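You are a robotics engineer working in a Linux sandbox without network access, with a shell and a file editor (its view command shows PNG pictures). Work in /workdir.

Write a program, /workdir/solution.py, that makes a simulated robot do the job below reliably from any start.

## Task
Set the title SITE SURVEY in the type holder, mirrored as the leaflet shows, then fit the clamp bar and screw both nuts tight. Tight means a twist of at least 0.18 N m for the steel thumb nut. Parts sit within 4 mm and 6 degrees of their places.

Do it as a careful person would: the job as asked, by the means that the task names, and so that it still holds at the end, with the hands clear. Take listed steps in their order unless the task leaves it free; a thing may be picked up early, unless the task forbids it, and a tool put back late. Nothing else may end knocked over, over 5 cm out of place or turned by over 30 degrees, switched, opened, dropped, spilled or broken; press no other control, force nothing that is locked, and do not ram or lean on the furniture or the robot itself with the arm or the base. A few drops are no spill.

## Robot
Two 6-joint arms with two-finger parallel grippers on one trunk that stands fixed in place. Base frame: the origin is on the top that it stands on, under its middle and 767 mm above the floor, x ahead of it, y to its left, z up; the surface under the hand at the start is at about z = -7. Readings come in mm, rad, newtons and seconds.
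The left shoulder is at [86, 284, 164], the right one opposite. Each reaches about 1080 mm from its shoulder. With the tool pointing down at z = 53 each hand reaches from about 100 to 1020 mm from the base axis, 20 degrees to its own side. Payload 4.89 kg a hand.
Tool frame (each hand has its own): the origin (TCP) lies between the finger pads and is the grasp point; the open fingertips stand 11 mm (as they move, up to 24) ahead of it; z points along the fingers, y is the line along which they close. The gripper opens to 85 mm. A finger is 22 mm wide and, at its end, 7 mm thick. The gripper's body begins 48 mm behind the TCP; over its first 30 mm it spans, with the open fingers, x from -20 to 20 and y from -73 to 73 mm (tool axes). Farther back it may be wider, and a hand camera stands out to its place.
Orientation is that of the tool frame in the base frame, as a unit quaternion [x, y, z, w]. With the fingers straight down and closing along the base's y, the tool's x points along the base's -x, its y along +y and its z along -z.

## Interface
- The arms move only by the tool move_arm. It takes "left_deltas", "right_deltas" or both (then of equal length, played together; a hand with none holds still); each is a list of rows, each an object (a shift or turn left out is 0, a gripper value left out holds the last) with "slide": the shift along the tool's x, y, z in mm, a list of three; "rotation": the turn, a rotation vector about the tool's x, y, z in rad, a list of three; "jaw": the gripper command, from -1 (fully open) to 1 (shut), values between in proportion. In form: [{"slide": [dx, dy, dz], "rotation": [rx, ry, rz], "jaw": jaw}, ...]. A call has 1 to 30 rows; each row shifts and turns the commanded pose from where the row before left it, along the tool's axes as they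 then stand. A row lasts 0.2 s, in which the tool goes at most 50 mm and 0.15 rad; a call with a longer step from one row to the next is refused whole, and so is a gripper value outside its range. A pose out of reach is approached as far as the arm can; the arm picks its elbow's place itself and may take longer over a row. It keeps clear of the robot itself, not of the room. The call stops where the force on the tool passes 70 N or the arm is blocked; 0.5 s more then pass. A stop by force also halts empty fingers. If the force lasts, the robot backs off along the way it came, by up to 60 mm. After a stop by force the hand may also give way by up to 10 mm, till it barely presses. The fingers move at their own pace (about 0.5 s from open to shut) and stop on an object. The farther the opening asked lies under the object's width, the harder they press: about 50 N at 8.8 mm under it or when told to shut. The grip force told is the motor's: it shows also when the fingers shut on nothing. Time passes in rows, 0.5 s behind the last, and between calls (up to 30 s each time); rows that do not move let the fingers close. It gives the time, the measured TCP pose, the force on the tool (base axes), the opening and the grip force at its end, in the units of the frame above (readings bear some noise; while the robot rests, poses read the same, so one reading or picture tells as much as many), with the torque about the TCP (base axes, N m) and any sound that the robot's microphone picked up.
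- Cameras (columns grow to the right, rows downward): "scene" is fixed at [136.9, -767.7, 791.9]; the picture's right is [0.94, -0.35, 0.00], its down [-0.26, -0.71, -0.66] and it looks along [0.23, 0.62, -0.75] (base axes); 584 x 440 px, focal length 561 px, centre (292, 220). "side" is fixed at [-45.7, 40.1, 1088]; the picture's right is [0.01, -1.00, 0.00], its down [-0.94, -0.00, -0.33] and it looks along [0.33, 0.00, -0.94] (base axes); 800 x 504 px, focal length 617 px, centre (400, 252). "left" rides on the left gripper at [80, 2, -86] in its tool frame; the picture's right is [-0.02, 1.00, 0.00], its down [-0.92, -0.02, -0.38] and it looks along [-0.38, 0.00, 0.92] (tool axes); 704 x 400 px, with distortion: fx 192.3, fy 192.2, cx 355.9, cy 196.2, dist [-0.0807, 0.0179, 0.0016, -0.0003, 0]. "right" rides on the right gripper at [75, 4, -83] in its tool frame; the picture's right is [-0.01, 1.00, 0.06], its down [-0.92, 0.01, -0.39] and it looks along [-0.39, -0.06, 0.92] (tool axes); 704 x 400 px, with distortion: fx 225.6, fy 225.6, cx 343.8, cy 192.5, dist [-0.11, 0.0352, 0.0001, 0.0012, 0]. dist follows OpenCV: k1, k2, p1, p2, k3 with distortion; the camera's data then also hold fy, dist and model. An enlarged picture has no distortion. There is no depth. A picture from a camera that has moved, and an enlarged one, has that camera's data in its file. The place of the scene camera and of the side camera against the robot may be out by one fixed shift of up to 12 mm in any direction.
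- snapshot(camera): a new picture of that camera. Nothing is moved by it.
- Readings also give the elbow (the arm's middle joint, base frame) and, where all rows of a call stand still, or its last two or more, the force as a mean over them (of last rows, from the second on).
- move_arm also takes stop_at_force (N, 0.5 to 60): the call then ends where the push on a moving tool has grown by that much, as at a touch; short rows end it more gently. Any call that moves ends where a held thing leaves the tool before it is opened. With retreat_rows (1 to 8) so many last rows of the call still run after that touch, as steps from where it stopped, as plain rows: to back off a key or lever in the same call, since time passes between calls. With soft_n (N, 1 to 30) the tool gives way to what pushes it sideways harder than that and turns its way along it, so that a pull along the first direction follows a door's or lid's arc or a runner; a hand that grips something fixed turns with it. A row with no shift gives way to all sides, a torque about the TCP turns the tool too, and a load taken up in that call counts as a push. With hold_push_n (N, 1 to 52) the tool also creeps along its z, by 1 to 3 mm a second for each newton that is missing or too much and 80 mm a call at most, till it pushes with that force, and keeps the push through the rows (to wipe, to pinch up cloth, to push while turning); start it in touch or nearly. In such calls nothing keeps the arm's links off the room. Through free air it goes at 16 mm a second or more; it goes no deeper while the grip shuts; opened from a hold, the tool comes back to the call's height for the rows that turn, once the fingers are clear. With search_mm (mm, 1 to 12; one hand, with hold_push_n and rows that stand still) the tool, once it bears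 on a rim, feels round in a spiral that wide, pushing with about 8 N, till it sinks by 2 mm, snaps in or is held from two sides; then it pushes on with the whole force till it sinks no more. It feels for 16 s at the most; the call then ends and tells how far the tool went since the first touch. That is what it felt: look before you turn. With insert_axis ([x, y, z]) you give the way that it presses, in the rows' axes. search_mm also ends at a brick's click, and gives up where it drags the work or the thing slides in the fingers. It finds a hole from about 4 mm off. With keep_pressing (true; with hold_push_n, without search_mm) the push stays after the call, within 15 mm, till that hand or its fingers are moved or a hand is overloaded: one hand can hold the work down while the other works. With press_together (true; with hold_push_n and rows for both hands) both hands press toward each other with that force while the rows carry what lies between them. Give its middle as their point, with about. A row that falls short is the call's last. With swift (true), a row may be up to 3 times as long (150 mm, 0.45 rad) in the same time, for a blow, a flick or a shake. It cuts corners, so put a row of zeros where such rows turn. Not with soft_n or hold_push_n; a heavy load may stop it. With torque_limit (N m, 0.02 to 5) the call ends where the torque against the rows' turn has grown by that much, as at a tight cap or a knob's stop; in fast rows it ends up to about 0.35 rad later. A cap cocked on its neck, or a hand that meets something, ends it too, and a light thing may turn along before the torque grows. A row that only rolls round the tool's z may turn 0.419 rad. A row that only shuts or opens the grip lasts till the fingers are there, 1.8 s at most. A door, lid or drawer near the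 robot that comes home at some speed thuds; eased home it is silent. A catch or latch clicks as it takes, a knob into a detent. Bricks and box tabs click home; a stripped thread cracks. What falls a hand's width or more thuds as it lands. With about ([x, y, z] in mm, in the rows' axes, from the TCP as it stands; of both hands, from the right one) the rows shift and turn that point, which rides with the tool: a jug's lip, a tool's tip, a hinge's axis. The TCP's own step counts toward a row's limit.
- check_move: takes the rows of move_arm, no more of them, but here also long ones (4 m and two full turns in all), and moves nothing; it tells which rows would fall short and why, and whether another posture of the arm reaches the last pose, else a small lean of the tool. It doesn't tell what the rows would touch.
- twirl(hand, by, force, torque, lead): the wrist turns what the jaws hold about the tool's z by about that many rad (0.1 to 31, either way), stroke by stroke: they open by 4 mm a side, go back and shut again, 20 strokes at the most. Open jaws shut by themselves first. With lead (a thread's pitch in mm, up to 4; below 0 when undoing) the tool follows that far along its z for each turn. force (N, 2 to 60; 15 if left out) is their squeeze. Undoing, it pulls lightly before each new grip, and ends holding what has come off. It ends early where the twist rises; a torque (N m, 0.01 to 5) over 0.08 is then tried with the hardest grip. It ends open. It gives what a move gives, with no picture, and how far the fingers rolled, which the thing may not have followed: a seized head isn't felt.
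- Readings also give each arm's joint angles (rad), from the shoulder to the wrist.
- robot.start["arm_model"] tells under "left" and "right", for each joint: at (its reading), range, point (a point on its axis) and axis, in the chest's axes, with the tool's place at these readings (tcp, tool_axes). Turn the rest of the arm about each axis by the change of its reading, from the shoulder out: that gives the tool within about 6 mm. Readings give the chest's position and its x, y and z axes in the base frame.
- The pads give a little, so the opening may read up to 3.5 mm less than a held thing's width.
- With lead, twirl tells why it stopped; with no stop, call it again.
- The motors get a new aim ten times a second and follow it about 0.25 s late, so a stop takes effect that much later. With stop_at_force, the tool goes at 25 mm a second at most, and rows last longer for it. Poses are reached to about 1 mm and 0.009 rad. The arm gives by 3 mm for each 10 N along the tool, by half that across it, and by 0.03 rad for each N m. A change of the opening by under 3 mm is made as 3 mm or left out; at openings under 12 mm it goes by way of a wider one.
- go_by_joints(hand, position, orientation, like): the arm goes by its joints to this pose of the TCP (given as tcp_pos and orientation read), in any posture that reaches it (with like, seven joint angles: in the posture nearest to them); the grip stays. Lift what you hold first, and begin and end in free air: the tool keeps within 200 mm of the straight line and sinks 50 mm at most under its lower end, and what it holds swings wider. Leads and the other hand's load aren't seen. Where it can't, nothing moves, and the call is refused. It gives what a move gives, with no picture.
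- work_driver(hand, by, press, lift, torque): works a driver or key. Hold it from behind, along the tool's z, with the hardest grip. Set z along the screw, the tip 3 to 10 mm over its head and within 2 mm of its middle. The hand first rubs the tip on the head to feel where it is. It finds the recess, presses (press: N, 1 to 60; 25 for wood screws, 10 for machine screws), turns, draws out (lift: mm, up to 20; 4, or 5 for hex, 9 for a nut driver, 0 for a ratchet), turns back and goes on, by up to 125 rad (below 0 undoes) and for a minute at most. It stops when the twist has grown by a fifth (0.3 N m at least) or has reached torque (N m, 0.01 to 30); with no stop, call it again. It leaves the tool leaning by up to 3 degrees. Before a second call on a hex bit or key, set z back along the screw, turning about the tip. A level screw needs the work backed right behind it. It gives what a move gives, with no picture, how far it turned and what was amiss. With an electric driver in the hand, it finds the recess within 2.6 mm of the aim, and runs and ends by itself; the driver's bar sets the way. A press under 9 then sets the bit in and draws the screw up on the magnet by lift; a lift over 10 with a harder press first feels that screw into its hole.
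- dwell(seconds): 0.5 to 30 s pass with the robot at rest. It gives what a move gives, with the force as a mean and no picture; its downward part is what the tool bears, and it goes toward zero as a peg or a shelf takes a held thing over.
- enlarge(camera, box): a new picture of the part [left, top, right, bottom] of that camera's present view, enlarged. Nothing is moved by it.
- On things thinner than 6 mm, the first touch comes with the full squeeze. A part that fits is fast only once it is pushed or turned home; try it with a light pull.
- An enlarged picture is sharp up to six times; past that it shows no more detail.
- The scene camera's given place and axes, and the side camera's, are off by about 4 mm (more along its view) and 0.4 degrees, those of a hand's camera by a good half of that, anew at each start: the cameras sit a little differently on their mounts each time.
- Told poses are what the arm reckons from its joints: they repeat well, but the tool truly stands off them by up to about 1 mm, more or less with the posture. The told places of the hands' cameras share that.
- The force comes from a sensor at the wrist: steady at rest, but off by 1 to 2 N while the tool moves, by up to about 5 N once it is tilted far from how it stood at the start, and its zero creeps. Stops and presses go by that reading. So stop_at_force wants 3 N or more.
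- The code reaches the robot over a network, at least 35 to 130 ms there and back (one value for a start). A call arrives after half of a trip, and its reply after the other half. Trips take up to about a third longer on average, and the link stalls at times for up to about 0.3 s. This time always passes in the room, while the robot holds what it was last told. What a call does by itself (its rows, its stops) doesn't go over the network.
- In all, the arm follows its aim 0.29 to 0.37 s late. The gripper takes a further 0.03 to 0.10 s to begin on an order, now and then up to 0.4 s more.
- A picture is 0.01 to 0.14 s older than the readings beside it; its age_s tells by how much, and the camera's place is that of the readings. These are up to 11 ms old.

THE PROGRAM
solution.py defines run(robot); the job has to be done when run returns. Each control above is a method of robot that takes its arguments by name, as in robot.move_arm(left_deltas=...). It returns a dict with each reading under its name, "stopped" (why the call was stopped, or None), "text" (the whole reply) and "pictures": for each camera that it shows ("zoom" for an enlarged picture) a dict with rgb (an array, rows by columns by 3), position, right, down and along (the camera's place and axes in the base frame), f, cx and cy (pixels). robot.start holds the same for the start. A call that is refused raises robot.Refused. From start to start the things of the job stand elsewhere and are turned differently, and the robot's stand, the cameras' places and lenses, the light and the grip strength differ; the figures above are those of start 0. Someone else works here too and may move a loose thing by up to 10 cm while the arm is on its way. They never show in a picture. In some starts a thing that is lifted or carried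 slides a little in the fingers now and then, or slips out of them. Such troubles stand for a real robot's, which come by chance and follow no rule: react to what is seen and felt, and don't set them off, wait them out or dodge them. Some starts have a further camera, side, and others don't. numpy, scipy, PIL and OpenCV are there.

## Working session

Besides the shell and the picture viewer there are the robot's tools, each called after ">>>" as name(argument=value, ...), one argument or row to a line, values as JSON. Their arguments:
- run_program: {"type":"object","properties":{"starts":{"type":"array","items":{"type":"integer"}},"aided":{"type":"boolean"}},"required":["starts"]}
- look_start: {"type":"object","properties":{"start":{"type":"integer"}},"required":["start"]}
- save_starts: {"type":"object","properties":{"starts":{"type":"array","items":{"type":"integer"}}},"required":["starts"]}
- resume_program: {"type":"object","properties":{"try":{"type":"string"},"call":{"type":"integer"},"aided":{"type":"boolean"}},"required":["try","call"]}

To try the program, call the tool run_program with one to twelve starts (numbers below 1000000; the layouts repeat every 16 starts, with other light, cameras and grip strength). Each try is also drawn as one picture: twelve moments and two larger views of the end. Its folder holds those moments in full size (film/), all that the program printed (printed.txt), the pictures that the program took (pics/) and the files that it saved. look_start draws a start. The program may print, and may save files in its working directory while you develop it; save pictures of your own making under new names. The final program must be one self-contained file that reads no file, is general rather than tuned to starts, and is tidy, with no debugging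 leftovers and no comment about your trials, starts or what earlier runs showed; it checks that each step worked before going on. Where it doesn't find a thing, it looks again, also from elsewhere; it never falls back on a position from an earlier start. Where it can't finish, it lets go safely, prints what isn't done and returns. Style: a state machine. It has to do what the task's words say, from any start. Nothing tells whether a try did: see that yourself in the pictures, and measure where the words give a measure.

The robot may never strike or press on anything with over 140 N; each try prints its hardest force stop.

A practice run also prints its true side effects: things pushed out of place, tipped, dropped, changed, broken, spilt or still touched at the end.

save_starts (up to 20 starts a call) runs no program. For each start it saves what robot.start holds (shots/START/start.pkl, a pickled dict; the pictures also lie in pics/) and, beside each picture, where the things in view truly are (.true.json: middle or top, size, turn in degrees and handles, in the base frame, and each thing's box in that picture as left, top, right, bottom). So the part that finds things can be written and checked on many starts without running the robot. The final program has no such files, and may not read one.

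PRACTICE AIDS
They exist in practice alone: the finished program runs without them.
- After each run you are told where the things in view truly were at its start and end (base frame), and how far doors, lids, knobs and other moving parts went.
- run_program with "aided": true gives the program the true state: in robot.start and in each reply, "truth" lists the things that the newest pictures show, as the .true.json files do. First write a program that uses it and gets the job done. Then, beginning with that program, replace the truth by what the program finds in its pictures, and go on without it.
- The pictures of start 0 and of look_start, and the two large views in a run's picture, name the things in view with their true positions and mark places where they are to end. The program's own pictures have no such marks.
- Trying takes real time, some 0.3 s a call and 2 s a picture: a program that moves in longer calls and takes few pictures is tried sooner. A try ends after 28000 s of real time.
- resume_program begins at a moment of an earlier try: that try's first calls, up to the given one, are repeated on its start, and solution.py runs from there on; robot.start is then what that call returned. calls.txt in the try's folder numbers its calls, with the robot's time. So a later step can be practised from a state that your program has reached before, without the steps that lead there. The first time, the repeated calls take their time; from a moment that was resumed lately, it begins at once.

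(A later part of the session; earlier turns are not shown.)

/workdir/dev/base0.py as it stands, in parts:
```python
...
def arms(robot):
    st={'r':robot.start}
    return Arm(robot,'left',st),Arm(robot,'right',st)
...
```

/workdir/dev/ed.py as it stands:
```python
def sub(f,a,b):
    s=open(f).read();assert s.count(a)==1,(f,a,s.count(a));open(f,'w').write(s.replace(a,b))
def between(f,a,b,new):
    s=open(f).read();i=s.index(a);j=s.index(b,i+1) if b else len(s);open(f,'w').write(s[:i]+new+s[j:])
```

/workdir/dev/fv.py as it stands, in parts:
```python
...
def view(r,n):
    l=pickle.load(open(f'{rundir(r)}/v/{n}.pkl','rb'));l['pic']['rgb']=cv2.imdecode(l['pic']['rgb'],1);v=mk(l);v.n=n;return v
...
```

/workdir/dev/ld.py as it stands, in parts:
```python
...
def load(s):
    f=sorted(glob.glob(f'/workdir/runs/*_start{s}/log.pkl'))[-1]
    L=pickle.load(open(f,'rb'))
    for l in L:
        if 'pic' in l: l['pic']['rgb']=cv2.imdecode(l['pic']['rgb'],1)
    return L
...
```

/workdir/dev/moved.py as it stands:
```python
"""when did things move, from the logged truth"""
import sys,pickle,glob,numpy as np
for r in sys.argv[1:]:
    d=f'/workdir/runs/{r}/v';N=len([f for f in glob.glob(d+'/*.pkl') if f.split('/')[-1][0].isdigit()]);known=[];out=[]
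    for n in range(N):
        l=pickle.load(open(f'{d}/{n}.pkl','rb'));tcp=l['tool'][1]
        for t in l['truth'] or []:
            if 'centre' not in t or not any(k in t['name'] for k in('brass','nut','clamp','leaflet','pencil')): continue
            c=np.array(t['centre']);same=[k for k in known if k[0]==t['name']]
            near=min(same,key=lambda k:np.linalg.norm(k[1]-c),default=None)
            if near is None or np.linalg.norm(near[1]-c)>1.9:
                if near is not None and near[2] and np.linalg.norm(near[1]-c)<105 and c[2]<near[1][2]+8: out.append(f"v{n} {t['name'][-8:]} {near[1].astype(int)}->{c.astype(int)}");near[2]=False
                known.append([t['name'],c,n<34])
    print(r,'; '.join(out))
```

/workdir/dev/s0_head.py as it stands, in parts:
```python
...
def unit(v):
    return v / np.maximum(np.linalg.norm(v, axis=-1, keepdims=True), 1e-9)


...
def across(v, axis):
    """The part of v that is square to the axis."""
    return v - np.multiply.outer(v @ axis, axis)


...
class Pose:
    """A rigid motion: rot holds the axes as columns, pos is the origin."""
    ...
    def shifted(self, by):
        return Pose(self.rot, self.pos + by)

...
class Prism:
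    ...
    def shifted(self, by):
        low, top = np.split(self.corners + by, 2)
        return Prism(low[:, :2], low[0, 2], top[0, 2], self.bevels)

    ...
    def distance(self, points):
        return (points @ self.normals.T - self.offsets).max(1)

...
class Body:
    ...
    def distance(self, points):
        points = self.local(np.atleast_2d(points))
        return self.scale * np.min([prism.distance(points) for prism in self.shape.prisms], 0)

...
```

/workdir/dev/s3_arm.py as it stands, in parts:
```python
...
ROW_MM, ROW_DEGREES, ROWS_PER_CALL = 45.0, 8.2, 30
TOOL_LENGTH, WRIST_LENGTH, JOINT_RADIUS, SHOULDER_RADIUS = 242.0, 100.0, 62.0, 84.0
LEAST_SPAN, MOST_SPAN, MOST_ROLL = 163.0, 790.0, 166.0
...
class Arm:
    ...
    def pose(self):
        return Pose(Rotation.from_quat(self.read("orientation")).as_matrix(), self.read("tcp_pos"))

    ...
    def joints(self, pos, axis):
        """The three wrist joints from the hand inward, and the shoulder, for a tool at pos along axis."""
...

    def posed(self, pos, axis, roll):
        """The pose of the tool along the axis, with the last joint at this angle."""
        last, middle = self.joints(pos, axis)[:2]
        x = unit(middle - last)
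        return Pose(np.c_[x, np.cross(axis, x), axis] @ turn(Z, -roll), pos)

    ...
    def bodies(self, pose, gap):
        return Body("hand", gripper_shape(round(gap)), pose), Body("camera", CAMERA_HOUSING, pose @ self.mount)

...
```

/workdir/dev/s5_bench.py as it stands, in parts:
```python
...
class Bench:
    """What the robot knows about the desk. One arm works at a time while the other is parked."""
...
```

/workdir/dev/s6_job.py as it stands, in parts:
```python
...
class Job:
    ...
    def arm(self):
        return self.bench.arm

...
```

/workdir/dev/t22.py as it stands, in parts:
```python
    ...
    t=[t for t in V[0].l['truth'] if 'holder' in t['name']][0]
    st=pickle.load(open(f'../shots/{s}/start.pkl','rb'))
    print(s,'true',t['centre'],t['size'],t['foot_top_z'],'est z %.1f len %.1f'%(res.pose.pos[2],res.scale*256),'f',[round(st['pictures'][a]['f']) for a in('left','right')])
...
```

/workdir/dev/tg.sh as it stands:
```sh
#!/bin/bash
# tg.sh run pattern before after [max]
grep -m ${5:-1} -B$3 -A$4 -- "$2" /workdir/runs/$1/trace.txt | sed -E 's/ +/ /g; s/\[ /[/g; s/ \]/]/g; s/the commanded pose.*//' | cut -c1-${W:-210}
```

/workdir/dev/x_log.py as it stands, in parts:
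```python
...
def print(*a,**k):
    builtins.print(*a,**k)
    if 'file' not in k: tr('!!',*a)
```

View /workdir/pics/a.png

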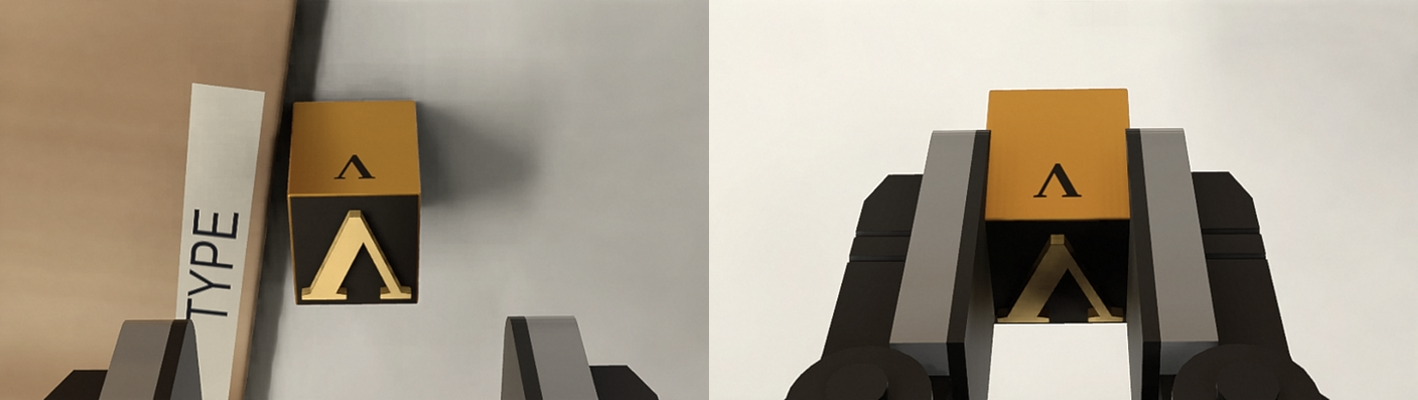

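```bash
cd /workdir/dev
python3 - <<'EOF'
from ed import *
f='s3_arm.py'
sub(f,"TOOL_LENGTH, WRIST_LENGTH, JOINT_RADIUS, SHOULDER_RADIUS = 242.0, 100.0, 62.0, 84.0","UPPER_ARM, FOREARM, WRIST_LENGTH, TOOL_LENGTH = 425.0, 392.0, 100.0, 242.0\nJOINT_RADIUS, LINK_RADIUS = 62.0, 84.0")
sub(f,'''    def posed(self, pos, axis, roll):''','''    def links(self, pose):
        """Points along the middle of the whole arm."""
        last, middle, first, shoulder = self.joints(pose.pos, pose.rot[:, 2])
        span, out = np.linalg.norm(first - self.base), unit(first - self.base)
        along = (UPPER_ARM ** 2 - FOREARM ** 2 + span ** 2) / (2 * span)
        upper = along * out + np.sqrt(UPPER_ARM ** 2 - along ** 2) * unit(across(Z, out))
        chain = [self.base, shoulder, shoulder + upper, self.base + upper, first, middle, last, pose.pos]
        return np.vstack([np.linspace(a, b, 10) for a, b in zip(chain, chain[1:])])

    def posed(self, pos, axis, roll):''')
EOF
cat > t21.py <<'EOF'
from fv import *
from scipy.spatial.distance import cdist
class R: Refused=Exception
def rep(s,i,p,gap,txt):
    r=R();r.start=pickle.load(open(f'../shots/{s}/start.pkl','rb'));b=Bench(r);a=b.arms[i];o=b.arms[1-i];L=o.links(o.park)
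    if callable(p): p=p(a)
    W=a.joints(p.pos,p.rot[:,2])[:3];D=cdist(W,L)
    print(txt,'wrist',D.min(1).round(),D.argmin(1),'bodies',[(round(float(x.distance(L).min())),int(x.distance(L).argmin())) for x in a.bodies(p,gap)])
t=view('017_start13',275).tool
rep(13,1,t,21,'ok hover');rep(13,1,t.shifted(-25*Z),21,'limit')
t=view('017_start2',202).tool;rep(2,1,t,21,'ok')
rep(26,0,lambda a:a.posed(np.array([196,-223,78.]),-Z,-43),35,'short6')
rep(26,0,lambda a:a.posed(np.array([196,-223,78.]),-Z,138),35,'short22+')
# smallest values among poses that were reached
for s in (2,6,8,9,12,13,15,26):
    r=R();r.start=pickle.load(open(f'../shots/{s}/start.pkl','rb'));b=Bench(r);m=[]
    for f in glob.glob(f'../runs/017_start{s}/v/[0-9]*.pkl'):
        l=pickle.load(open(f,'rb'));i=l['arm']=='right';a=b.arms[i];o=b.arms[1-i];L=o.links(o.park);p=Pose(*l['tool']);J=a.joints(p.pos,p.rot[:,2])
        m.append([*cdist(J[:3],L).min(1),*[x.distance(L).min() for x in a.bodies(p,l['gap'])],*[x.distance(J[3])[0] for x in a.bodies(p,l['gap'])]])
    print(s,np.min(m,0).round())
EOF
python3 t21.py
```

```text
Traceback (most recent call last):
  File "/workdir/dev/t21.py", line 10, in <module>
    rep(13,1,t,21,'ok hover');rep(13,1,t.shifted(-25*Z),21,'limit')
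    ~~~^^^^^^^^^^^^^^^^^^^^^^
  File "/workdir/dev/t21.py", line 6, in rep
    if callable(p): p=p(a)
                      ~^^^
  File "/workdir/dev/s0_head.py", line 76, in __call__
    return np.asarray(points, float) @ self.rot.T + self.pos
           ~~~~~~~~~~^^^^^^^^^^^^^^^
TypeError: float() argument must be a string or a real number, not 'Arm'
```

```bash
cd /workdir/dev; wc -l s[0-9]*_*.py x_log.py; cat s3_arm.py
```

```text
  228 s0_head.py
  132 s1_parts.py
  213 s2_vision.py
  124 s2b_pieces.py
  183 s2c_survey.py
  183 s3_arm.py
  154 s4_plan.py
  358 s5_bench.py
  361 s6_job.py
   55 x_log.py
 1991 total


# ---------------------------------------------------------------- the arms

OPEN = 85.0
ROW_MM, ROW_DEGREES, ROWS_PER_CALL = 45.0, 8.2, 30
UPPER_ARM, FOREARM, WRIST_LENGTH, TOOL_LENGTH = 425.0, 392.0, 100.0, 242.0
JOINT_RADIUS, LINK_RADIUS = 62.0, 84.0
LEAST_SPAN, MOST_SPAN, MOST_ROLL = 163.0, 790.0, 166.0


class Setback(Exception):
    """A step did not work out; the state machine decides how to go on."""


def upright(yaw, lean=0.0):
    """The tool pointing down, turned by yaw about the vertical and leant about its own y."""
    return turn(Z, yaw) @ DOWN @ turn(Y, lean)


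def rows_along(path):
    deltas = [a.inverse() @ b for a, b in zip(path, path[1:])]
    return [{"slide": delta.pos.tolist(), "rotation": rotvec(delta.rot).tolist()} for delta in deltas]


def calls_of(rows):
    return [rows[first:first + ROWS_PER_CALL] for first in range(0, len(rows), ROWS_PER_CALL)]


class Arm:
    """One arm with its gripper and its camera. readings is shared by both arms."""

    def __init__(self, robot, name, readings):
        self.robot, self.name, self.readings = robot, name, readings
        self.side = 1 if name == "left" else -1
        model = robot.start["arm_model"][name]
        self.base = np.add(model["point"][0], robot.start["chest position"])
        self.sideways = abs(np.subtract(model["tcp"], model["point"][0]) @ model["axis"][1])
        self.park = Pose(DOWN, (330, 450 * self.side, 300))
        self.lens = robot.start["pictures"][name]
        self.told_mount = self.pose.inverse() @ camera_pose(self.lens)
        self.mount, self.mount_score = self.told_mount, 0.0

    def read(self, what):
        return np.array(self.readings[f"{self.name}_{what}"], float)

    @property
    def pose(self):
        return Pose(Rotation.from_quat(self.read("orientation")).as_matrix(), self.read("tcp_pos"))

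    @property
    def gap(self):
        return float(self.read("finger_gap"))

    @property
    def force(self):
        return self.read("force")

    def joints(self, pos, axis):
        """The three wrist joints from the hand inward, and the shoulder, for a tool at pos along axis."""
        last = pos - TOOL_LENGTH * axis
        reach = (last - self.base)[:2]
        offset = np.degrees(np.arcsin(min(1.0, self.sideways / np.linalg.norm(reach))))
        left = turn(Z, heading(reach) + self.side * offset) @ Y
        middle, aside = last - WRIST_LENGTH * unit(np.cross(axis, left)), self.side * self.sideways * left
        return np.array([last, middle, middle + aside, self.base - aside])

    def links(self, pose):
        """Points along the middle of the whole arm."""
        last, middle, first, shoulder = self.joints(pose.pos, pose.rot[:, 2])
        span, out = np.linalg.norm(first - self.base), unit(first - self.base)
        along = (UPPER_ARM ** 2 - FOREARM ** 2 + span ** 2) / (2 * span)
        upper = along * out + np.sqrt(UPPER_ARM ** 2 - along ** 2) * unit(across(Z, out))
        chain = [self.base, shoulder, shoulder + upper, self.base + upper, first, middle, last, pose.pos]
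        return np.vstack([np.linspace(a, b, 10) for a, b in zip(chain, chain[1:])])

    def posed(self, pos, axis, roll):
        """The pose of the tool along the axis, with the last joint at this angle."""
        last, middle = self.joints(pos, axis)[:2]
        x = unit(middle - last)
        return Pose(np.c_[x, np.cross(axis, x), axis] @ turn(Z, -roll), pos)

    def roll(self, pose):
        return -heading(pose.rot[:, 0] @ self.posed(pose.pos, pose.rot[:, 2], 0).rot)

    def reaches(self, pose, spare=0.0):
        """Whether the arm gets to the pose without folding up, stretching out or winding up its wrist."""
        span = np.linalg.norm(self.joints(pose.pos, pose.rot[:, 2])[2] - self.base)
        return LEAST_SPAN + spare < span < MOST_SPAN - spare and abs(self.roll(pose)) < MOST_ROLL - spare

    def bodies(self, pose, gap):
        return Body("hand", gripper_shape(round(gap)), pose), Body("camera", CAMERA_HOUSING, pose @ self.mount)

    def path(self, goals, step=ROW_MM):
        """Poses a row apart, along straight lines from where the tool is through the goals."""
        path = [self.pose]
        for goal in goals:
            ends = [np.r_[pose.pos, pose.rot[:, 2], self.roll(pose)] for pose in (path[-1], goal)]
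            if len(path) > 1 and np.allclose(*ends):
                continue
            count = int(abs(ends[1][6] - ends[0][6]) / 90)
            excess = 1.001
            while excess > 1:
                count = int(count * excess) + 1
                leg = [self.posed(v[:3], unit(v[3:6]), v[6]) for v in np.linspace(*ends, count + 1)]
                excess = max(max(np.linalg.norm(b.pos - a.pos) / step, degrees_between(a.rot, b.rot) / ROW_DEGREES)
                             for a, b in zip(leg, leg[1:]))
                if count > 200:
                    raise Setback("the way leads through a dead point of the wrist")
            path += leg[1:]
        return path

    def call(self, control, **arguments):
        try:
            reply = getattr(self.robot, control)(**arguments)
        except self.robot.Refused as refusal:
            raise Setback(f"{control} was refused: {refusal}") from None
        self.readings.update(reply)
        return reply

    def play(self, rows, **options):
        for part in calls_of(rows):
            stopped = self.call("move_arm", **{f"{self.name}_deltas": part}, **options)["stopped"]
            if stopped:
                raise Setback(f"the {self.name} arm stopped: {stopped}")

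    def can_follow(self, path):
        picks = np.unique(np.linspace(0, len(path) - 1, ROWS_PER_CALL).round().astype(int))
        reply = self.call("check_move", **{f"{self.name}_deltas": rows_along([path[i] for i in picks])})
        return f"{self.name} hand would fall short" not in reply

    def follow(self, path, opening=None, **options):
        rows = rows_along(path)
        if opening is not None:
            rows[0]["jaw"] = 1 - 2 * opening / OPEN
        self.play(rows, **options)
        if np.linalg.norm(self.pose.pos - path[-1].pos) > 10 or degrees_between(self.pose.rot, path[-1].rot) > 4:
            raise Setback(f"the {self.name} arm fell short of its goal")

    def move(self, *goals, step=ROW_MM, **options):
        self.follow(self.path(goals, step), **options)

    def settle(self, goal, points, tolerance, tries):
        """Comes in to the goal again until the points (tool frame) land within tolerance across the tool."""
        for _ in range(tries):
            miss = goal.inverse()(self.pose(points)) - points
            if np.abs(miss[:, :2]).max() < tolerance and np.abs(miss[:, 2]).mean() < 1.0:
                return
            self.move(goal.backed(2.5), goal, stop_at_force=10)
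            tolerance *= 1.05

    def touch(self, goal, force):
        """Creeps toward the goal till something pushes back with this force; returns whether it did."""
        rows = rows_along(self.path([goal], 1.2))
        return any(self.call("move_arm", stop_at_force=force, **{f"{self.name}_deltas": part})["stopped"]
                   for part in calls_of(rows))

    def grip(self, opening):
        self.play([{"jaw": 1 - 2 * float(np.clip(opening, 0, OPEN)) / OPEN}, {}])

    def picture(self, points, margin):
        """An enlarged picture that shows the points, with so many mm around them."""
        lens, local = self.lens, (self.pose @ self.mount).inverse()(np.atleast_2d(points))
        tangents = np.vstack([(local[:, :2] + m) / np.maximum(local[:, 2:], 30) for m in (-margin, margin)])
        low, high = np.clip([tangents.min(0), tangents.max(0)], -1.5, 1.5)
        rim = (low + high + np.array([[-1, 0], [0, -1], [1, 0], [0, 1]]) * (high - low)) / 2
        matrix = np.array([[lens["f"], 0, lens["cx"]], [0, lens.get("fy", lens["f"]), lens["cy"]], Z])
        distortion = np.array(lens.get("dist", np.zeros(5)), float)
        pixels = cv2.projectPoints(at_height(rim, 1.0), np.zeros(3), np.zeros(3), matrix, distortion)[0][:, 0]
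        whole = np.array(lens["rgb"].shape[1::-1])
        size = whole * np.clip((np.ptp(pixels, axis=0) / whole).max(), 1 / 6, 1)
        corner = np.clip((pixels.min(0) + pixels.max(0) - size) / 2, 0, whole - size)
        box = [int(round(v)) for v in (*corner, *(corner + size))]
        picture = self.call("enlarge", camera=self.name, box=box)["pictures"]["zoom"]
        return View(picture, camera_pose(picture) @ self.told_mount.inverse(), self.mount, self.gap)

    def calibrate(self):
        """Corrects the camera's place on the tool by the open fingers, unless that is done."""
        if self.mount_score < 0.88:
            views = [self.picture(self.pose([[11, 46 * s, -20], [0, 46 * s, 20]]), 8) for s in (-1, 1)]
            mount, score = true_mount(views, self.gap)
            if score > max(self.mount_score, 0.5):
                self.mount, self.mount_score = mount, score
```

```bash
cd /workdir/dev; cat s4_plan.py; cat s0_head.py
```

```text
# ---------------------------------------------------------------- room to move, and ways to hold a part

HOVER = 45.0
ROOMY = 25.0
MOST_LEAN = 57.0


def stand_points(arms):
    """Points on the robot's own stand: the feet and plates of the arms, and the pole between them."""
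    points = [at_height(circle(0, 0, 62 if z < 130 else 35), z) for z in range(0, 400, 12)]
    for arm in arms:
        points += [at_height(circle(*arm.base[:2], 76), z) for z in range(0, 110, 12)]
        points.append(at_height(grid(12, 96, 96) + arm.base[:2], 2))
    return np.vstack(points)


class Obstacles:
    """Points that a hand has to stay clear of, above a desk."""

    def __init__(self, points, desk):
        self.points, self.tree, self.desk = points, cKDTree(points), desk

    def room(self, arm, pose, gap, load=None):
        """The least distance from the wrist, the hand and its load (tool frame) to an obstacle."""
        wrist, shoulder = np.split(arm.joints(pose.pos, pose.rot[:, 2]), [3])
        room = min(self.tree.query(wrist)[0].min(), wrist[:, 2].min() - self.desk) - JOINT_RADIUS
        for body in (*arm.bodies(pose, gap), *([load.at(pose @ load.pose)] if load else [])):
            half = np.ptp(body.shape.corners, axis=0) / 2 + ROOMY
            near = self.points[np.all(np.abs(body.local(self.points) - body.shape.middle) < half, 1)]
            room = min(room, body.distance(near).min(initial=ROOMY), body.distance(shoulder)[0] - SHOULDER_RADIUS)
        return room


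def crowding(room):
    """The cost of working with so little room."""
    return 10 * np.exp(-room / 4) if room > -1 else np.inf


def cheapest(options, surcharge):
    """Of the (cost, option) pairs, the option that costs least with its surcharge, or None."""
    best, least = None, np.inf
    for cost, option in sorted(options, key=lambda pair: pair[0]):
        if cost > least - 0.1:
            break
        cost += surcharge(option)
        if cost < least:
            best, least = option, cost
    return best


@dataclass
class Grasp:
    """A way to take a part. hold is the tool's pose in the part's frame.

    rest is None if the part can go to its seat like this. Otherwise it is put down on the way,
    with the axis rest pointing up, and taken anew.
    """

    arm: Arm
    part: Body
    hold: Pose
    width: float
    opening: float
    rest: np.ndarray = None

    @property
    def tool(self):
        return self.part.pose @ self.hold


def variants(part):
    """The part in each of the frames that its symmetry makes alike."""
    count = {"nut": 24, "bar": 2, "I": 2, " ": 2}.get(part.name, 1)
    return [part.turned(turn(Z, 360 * i / count)) for i in range(count)]


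def seating_holds(part):
    """The holds with which the fingers clear the holder and what is on it, and the width between them.

    A piece is held with the pads' edges just short of the side that meets its neighbour.
    """
    scale = part.scale
    if part.name == "nut":
        width, yaws, tip = 2 * NUT_RADIUS, (0,), (0, 0, 4.2)
    elif part.name == "bar":
        width, yaws, tip = 2 * KNOB_RADIUS, (-90, 90), (0, -2, BAR_THICKNESS * scale + 2)
    else:
        width, yaws, tip = DEPTH, (0, 180), (WIDTHS[part.name] * scale / 2 - 12.4, 0, (FENCE_TOP - FLOOR) * scale + 2.3)
    width *= scale
    return [Pose(upright(yaw), tip).backed(tip_ahead(width)) for yaw in yaws], width


def handle_of(part):
    """The middle of what the fingers may take, the points that they must stay above, and the ways to close."""
    if part.name in WIDTHS:
        closings = [(s * axis, size) for axis, size in zip((X, Y, Z), piece_size(part.name)) for s in (-1, 1)]
        return part.shape.middle, part.shape.corners, closings
    axes = at_height(circle(0, 0, 1, 24), 0)
    if part.name == "nut":
        return NUT.middle, NUT.corners, [(axis, 2 * NUT_RADIUS) for axis in axes]
    collar = at_height(circle(0, 0, 1), BAR_THICKNESS)
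    return Z * (BAR_THICKNESS + KNOB_TOP) / 2, collar, [(axis, 2 * KNOB_RADIUS) for axis in axes]


def shifting_holds(arm, part, rest):
    """The holds by which the part can be lifted as it lies and put down with the axis rest up.

    Each comes with the width between the fingers and a cost.
    """
    middle, ground, closings = handle_of(part)
    ups = np.array([part.up, rest])
    for closing, width in closings:
        if np.abs(ups @ closing).max() > 0.55:
            continue
        width *= part.scale
        down = unit(across(-ups.sum(0), closing))
        for lean in range(-52, 53, 4):
            rot = turn(closing, lean) @ np.c_[np.cross(closing, down), closing, down]
            if max(degrees_between(-rot[:, 2], up) for up in ups) > MOST_LEAN:
                continue
            hold, raised = Pose(rot, middle * part.scale).backed(tip_ahead(width) - 3), 0.0
            for up in ups:
                hand, camera = arm.bodies(hold, width + 4)
                bulk = np.vstack([hand.corners[hand.shape.corners[:, 2] < -30], camera.corners])
                floor = part.scale * (ground @ up).min()
                lift = max(0.0, floor + 1.3 - (hand.corners @ up).min(), floor + 10 - (bulk @ up).min())
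                hold, raised = hold.shifted(lift * unit(across(up, closing))), raised + lift
            if raised < 6:
                yield hold, width, abs(lean) / 30 + raised / 3


def rests_of(part):
    """The axes that may point up after putting the part down, each with the steps that it leaves to do."""
    if part.name in WIDTHS and part.up[2] < 0.7:
        return [(Z, 1)] + [(axis, 2) for axis in (X, -X, Y, -Y)]
    return [(Z, 1)]


def roughness(grasp):
    """From 0 to 1, how clearly edges show on the ground where the fingertips come down close to it."""
    part, half = grasp.part, grasp.opening / 2
    ground = part.corners[:, 2].min()
    tips = grid(1.0, PAD_HALF_WIDTH, half + PAD_THICKNESS + 1)
    tips = grasp.tool(at_height(tips[np.abs(tips[:, 1]) > grasp.width / 2 + 1], tip_ahead(grasp.opening)))
    tips = at_height(tips[tips[:, 2] < ground + 9, :2], ground)
    found = [0.0]
    for view in part.views:
        shown = view.shows(tips) & ~part.hides(tips, view.eye, 2.0)
        if shown.sum() > 20:
            energy = sample(view.reduced(part.middle, 2.0).structure, view.project(tips[None, shown]))[0] @ (1, 0, 1)
            found.append(np.sort(energy / (energy + 1.5))[-20:].mean())
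    return max(found)
"""Sets the title SITE SURVEY in the type holder, fits the clamp bar and tightens both nuts."""

import copy
import itertools
from collections import Counter
from contextlib import suppress
from dataclasses import dataclass, replace
from enum import Enum, auto
from functools import cached_property, lru_cache

import cv2
import numpy as np
from scipy.spatial import cKDTree
from scipy.spatial.transform import Rotation

# ---------------------------------------------------------------- geometry

X, Y, Z = np.eye(3)
DOWN = np.diag([-1.0, 1.0, -1.0])


def unit(v):
    return v / np.maximum(np.linalg.norm(v, axis=-1, keepdims=True), 1e-9)


def turn(axis, degrees):
    return cv2.Rodrigues(unit(axis) * np.radians(degrees))[0]


def rotvec(rot):
    return Rotation.from_matrix(rot).as_rotvec()


def from_rotvec(v):
    return Rotation.from_rotvec(v).as_matrix()


def degrees_between(a, b):
    """The angle between two directions, or between two rotations."""
    if a.ndim == 2:
        return np.degrees(np.linalg.norm(rotvec(a.T @ b)))
    return np.degrees(np.arccos(np.clip(unit(a) @ unit(b), -1, 1)))


def heading(v):
    return np.degrees(np.arctan2(v[1], v[0]))


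def across(v, axis):
    """The part of v that is square to the axis."""
    return v - np.multiply.outer(v @ axis, axis)


def swing(a, b):
    """The shortest rotation that takes direction a to direction b."""
    return turn(np.cross(a, b), degrees_between(a, b))


def grid(step, *spans):
    """All the points that lie whole steps from zero and within the spans."""
    axes = [np.arange(-int(span / step), int(span / step) + 1) * step for span in spans]
    return np.stack(np.meshgrid(*axes, indexing="ij"), -1).reshape(-1, len(spans))


class Pose:
    """A rigid motion: rot holds the axes as columns, pos is the origin."""

    def __init__(self, rot=np.eye(3), pos=(0, 0, 0)):
        self.rot = np.array(rot, float)
        self.pos = np.array(pos, float)

    def __matmul__(self, other):
        return Pose(self.rot @ other.rot, self(other.pos))

    def __call__(self, points):
        return np.asarray(points, float) @ self.rot.T + self.pos

    def inverse(self):
        return Pose(self.rot.T, -self.pos @ self.rot)

    def shifted(self, by):
        return Pose(self.rot, self.pos + by)

    def backed(self, by):
        return self.shifted(-by * self.rot[:, 2])


class Prism:
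    """A convex outline, counter-clockwise, drawn out along z; each side may be bevelled at the top."""

    def __init__(self, outline, bottom, top, bevels=0.0):
        outline = np.array(outline, float)
        along = np.roll(outline, -1, 0) - outline
        self.bevels = np.broadcast_to(bevels, len(outline))
        self.sides = unit(np.c_[along[:, 1], -along[:, 0], np.zeros(len(along))])
        walls, cut = (self.sides[:, :2] * outline).sum(1), self.bevels > 0
        self.normals = np.vstack([self.sides, Z, -Z, unit(self.sides + Z)[cut]])
        self.offsets = np.r_[walls, top, -bottom, (walls + top - self.bevels)[cut] / np.sqrt(2)]
        self.corners = np.vstack([at_height(outline, bottom), at_height(outline, top)])

    def shifted(self, by):
        low, top = np.split(self.corners + by, 2)
        return Prism(low[:, :2], low[0, 2], top[0, 2], self.bevels)

    def hides(self, points, eye, margin):
        """Which of the points the prism, grown by margin, hides from the eye."""
        room = self.offsets + margin - points @ self.normals.T
        rate = (eye - points) @ self.normals.T
        reach = room / np.where(np.abs(rate) < 1e-9, 1e-9, rate)
        enter = np.where(rate < -1e-9, reach, 0).max(1)
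        leave = np.where(rate >= -1e-9, reach, 1).min(1)
        return np.maximum(enter, 0) < leave

    def distance(self, points):
        return (points @ self.normals.T - self.offsets).max(1)

    def edges(self):
        """Each edge as its ends, the normals of its two faces and whether it is on a round wall."""
        sides, bevels = self.sides, self.bevels
        low, top = np.split(self.corners, 2)
        inner = [top[i] - np.linalg.pinv(sides[[i - 1, i]]) @ bevels[[i - 1, i]] for i in range(len(top))]
        for i in range(len(top)):
            side, drop = sides[i - 1], bevels[i - 1] * Z
            yield low[i - 1], low[i], side, -Z, False
            yield low[i], top[i] - np.maximum(drop, bevels[i] * Z), side, sides[i], side @ sides[i] > 0.85
            yield inner[i - 1], inner[i], side + np.sign(drop), Z, False
            if drop.any():
                yield top[i - 1] - drop, top[i] - drop, side, side + Z, False


def at_height(outline, z):
    return np.c_[outline, np.full(len(outline), z)]


def block(x0, x1, y0, y1, z0, z1, bevels=0.0):
    """A box; its sides count from the one that faces -y."""
    (x0, x1), (y0, y1) = sorted((x0, x1)), sorted((y0, y1))
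    return Prism([(x0, y0), (x1, y0), (x1, y1), (x0, y1)], z0, z1, bevels)


def circle(x, y, radius, count=32):
    angles = np.arange(count) * 2 * np.pi / count
    return np.c_[x + radius * np.cos(angles), y + radius * np.sin(angles)]


class Shape:
    """A body made of prisms, with points spread along the edges that a camera can see.

    marks are further level outlines on it, each as (outline, height, +1 if it faces up or -1).
    """

    def __init__(self, prisms, spacing, marks=()):
        self.prisms, self.marks = prisms, marks
        self.corners = np.vstack([prism.corners for prism in prisms])
        self.middle = (self.corners.min(0) + self.corners.max(0)) / 2
        edges = [edge for prism in prisms for edge in prism.edges()]
        for outline, height, facing in marks:
            ring = at_height(outline, height)
            edges += [(ring[i - 1], ring[i], facing * Z, facing * Z, False) for i in range(len(ring))]
        rows = []
        for a, b, first, second, rounded in edges:
            count = max(1, int(np.linalg.norm(b - a) / spacing + 0.37))
            for t in (np.arange(count) + 0.5) / count:
                rows.append(np.concatenate([a + t * (b - a), unit(b - a), first, second, [rounded]]))
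        rows = np.array(rows)
        self.points, self.tangents, self.first, self.second = np.split(rows[:, :12], 4, 1)
        self.rounded = rows[:, 12] > 0

    def seen_from(self, eye):
        """The indices of the edge points that show from the eye."""
        first = ((eye - self.points) * self.first).sum(1) > 0
        second = ((eye - self.points) * self.second).sum(1) > 0
        seen = np.flatnonzero(np.where(self.rounded, first ^ second, first | second))
        for prism in self.prisms:
            seen = seen[~prism.hides(self.points[seen], eye, -0.05)]
        return seen


@dataclass(eq=False)
class Body:
    """A shape at a place and at a size, with how well it fits the views in which it was found."""

    name: str
    shape: Shape
    pose: Pose
    scale: float = 1.0
    score: float = 0.0
    views: tuple = ()

    def world(self, points):
        return self.pose(np.asarray(points, float) * self.scale)

    def local(self, points):
        return self.pose.inverse()(points) / self.scale

    def at(self, pose):
        return replace(self, pose=pose)

    def turned(self, rot):
        """The body turned about its middle, by a rotation in its own axes."""
        middle = self.shape.middle * self.scale
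        return self.at(self.pose @ Pose(rot, middle - rot @ middle))

    def hides(self, points, eye, margin):
        points, eye = self.local(points), self.local(eye)
        return np.any([prism.hides(points, eye, margin) for prism in self.shape.prisms], 0)

    def distance(self, points):
        points = self.local(np.atleast_2d(points))
        return self.scale * np.min([prism.distance(points) for prism in self.shape.prisms], 0)

    @property
    def middle(self):
        return self.world(self.shape.middle)

    @property
    def up(self):
        """The vertical in the body's own axes."""
        return self.pose.rot[2]

    @property
    def corners(self):
        return self.world(self.shape.corners)

    @property
    def points(self):
        return self.world(self.shape.points)
```

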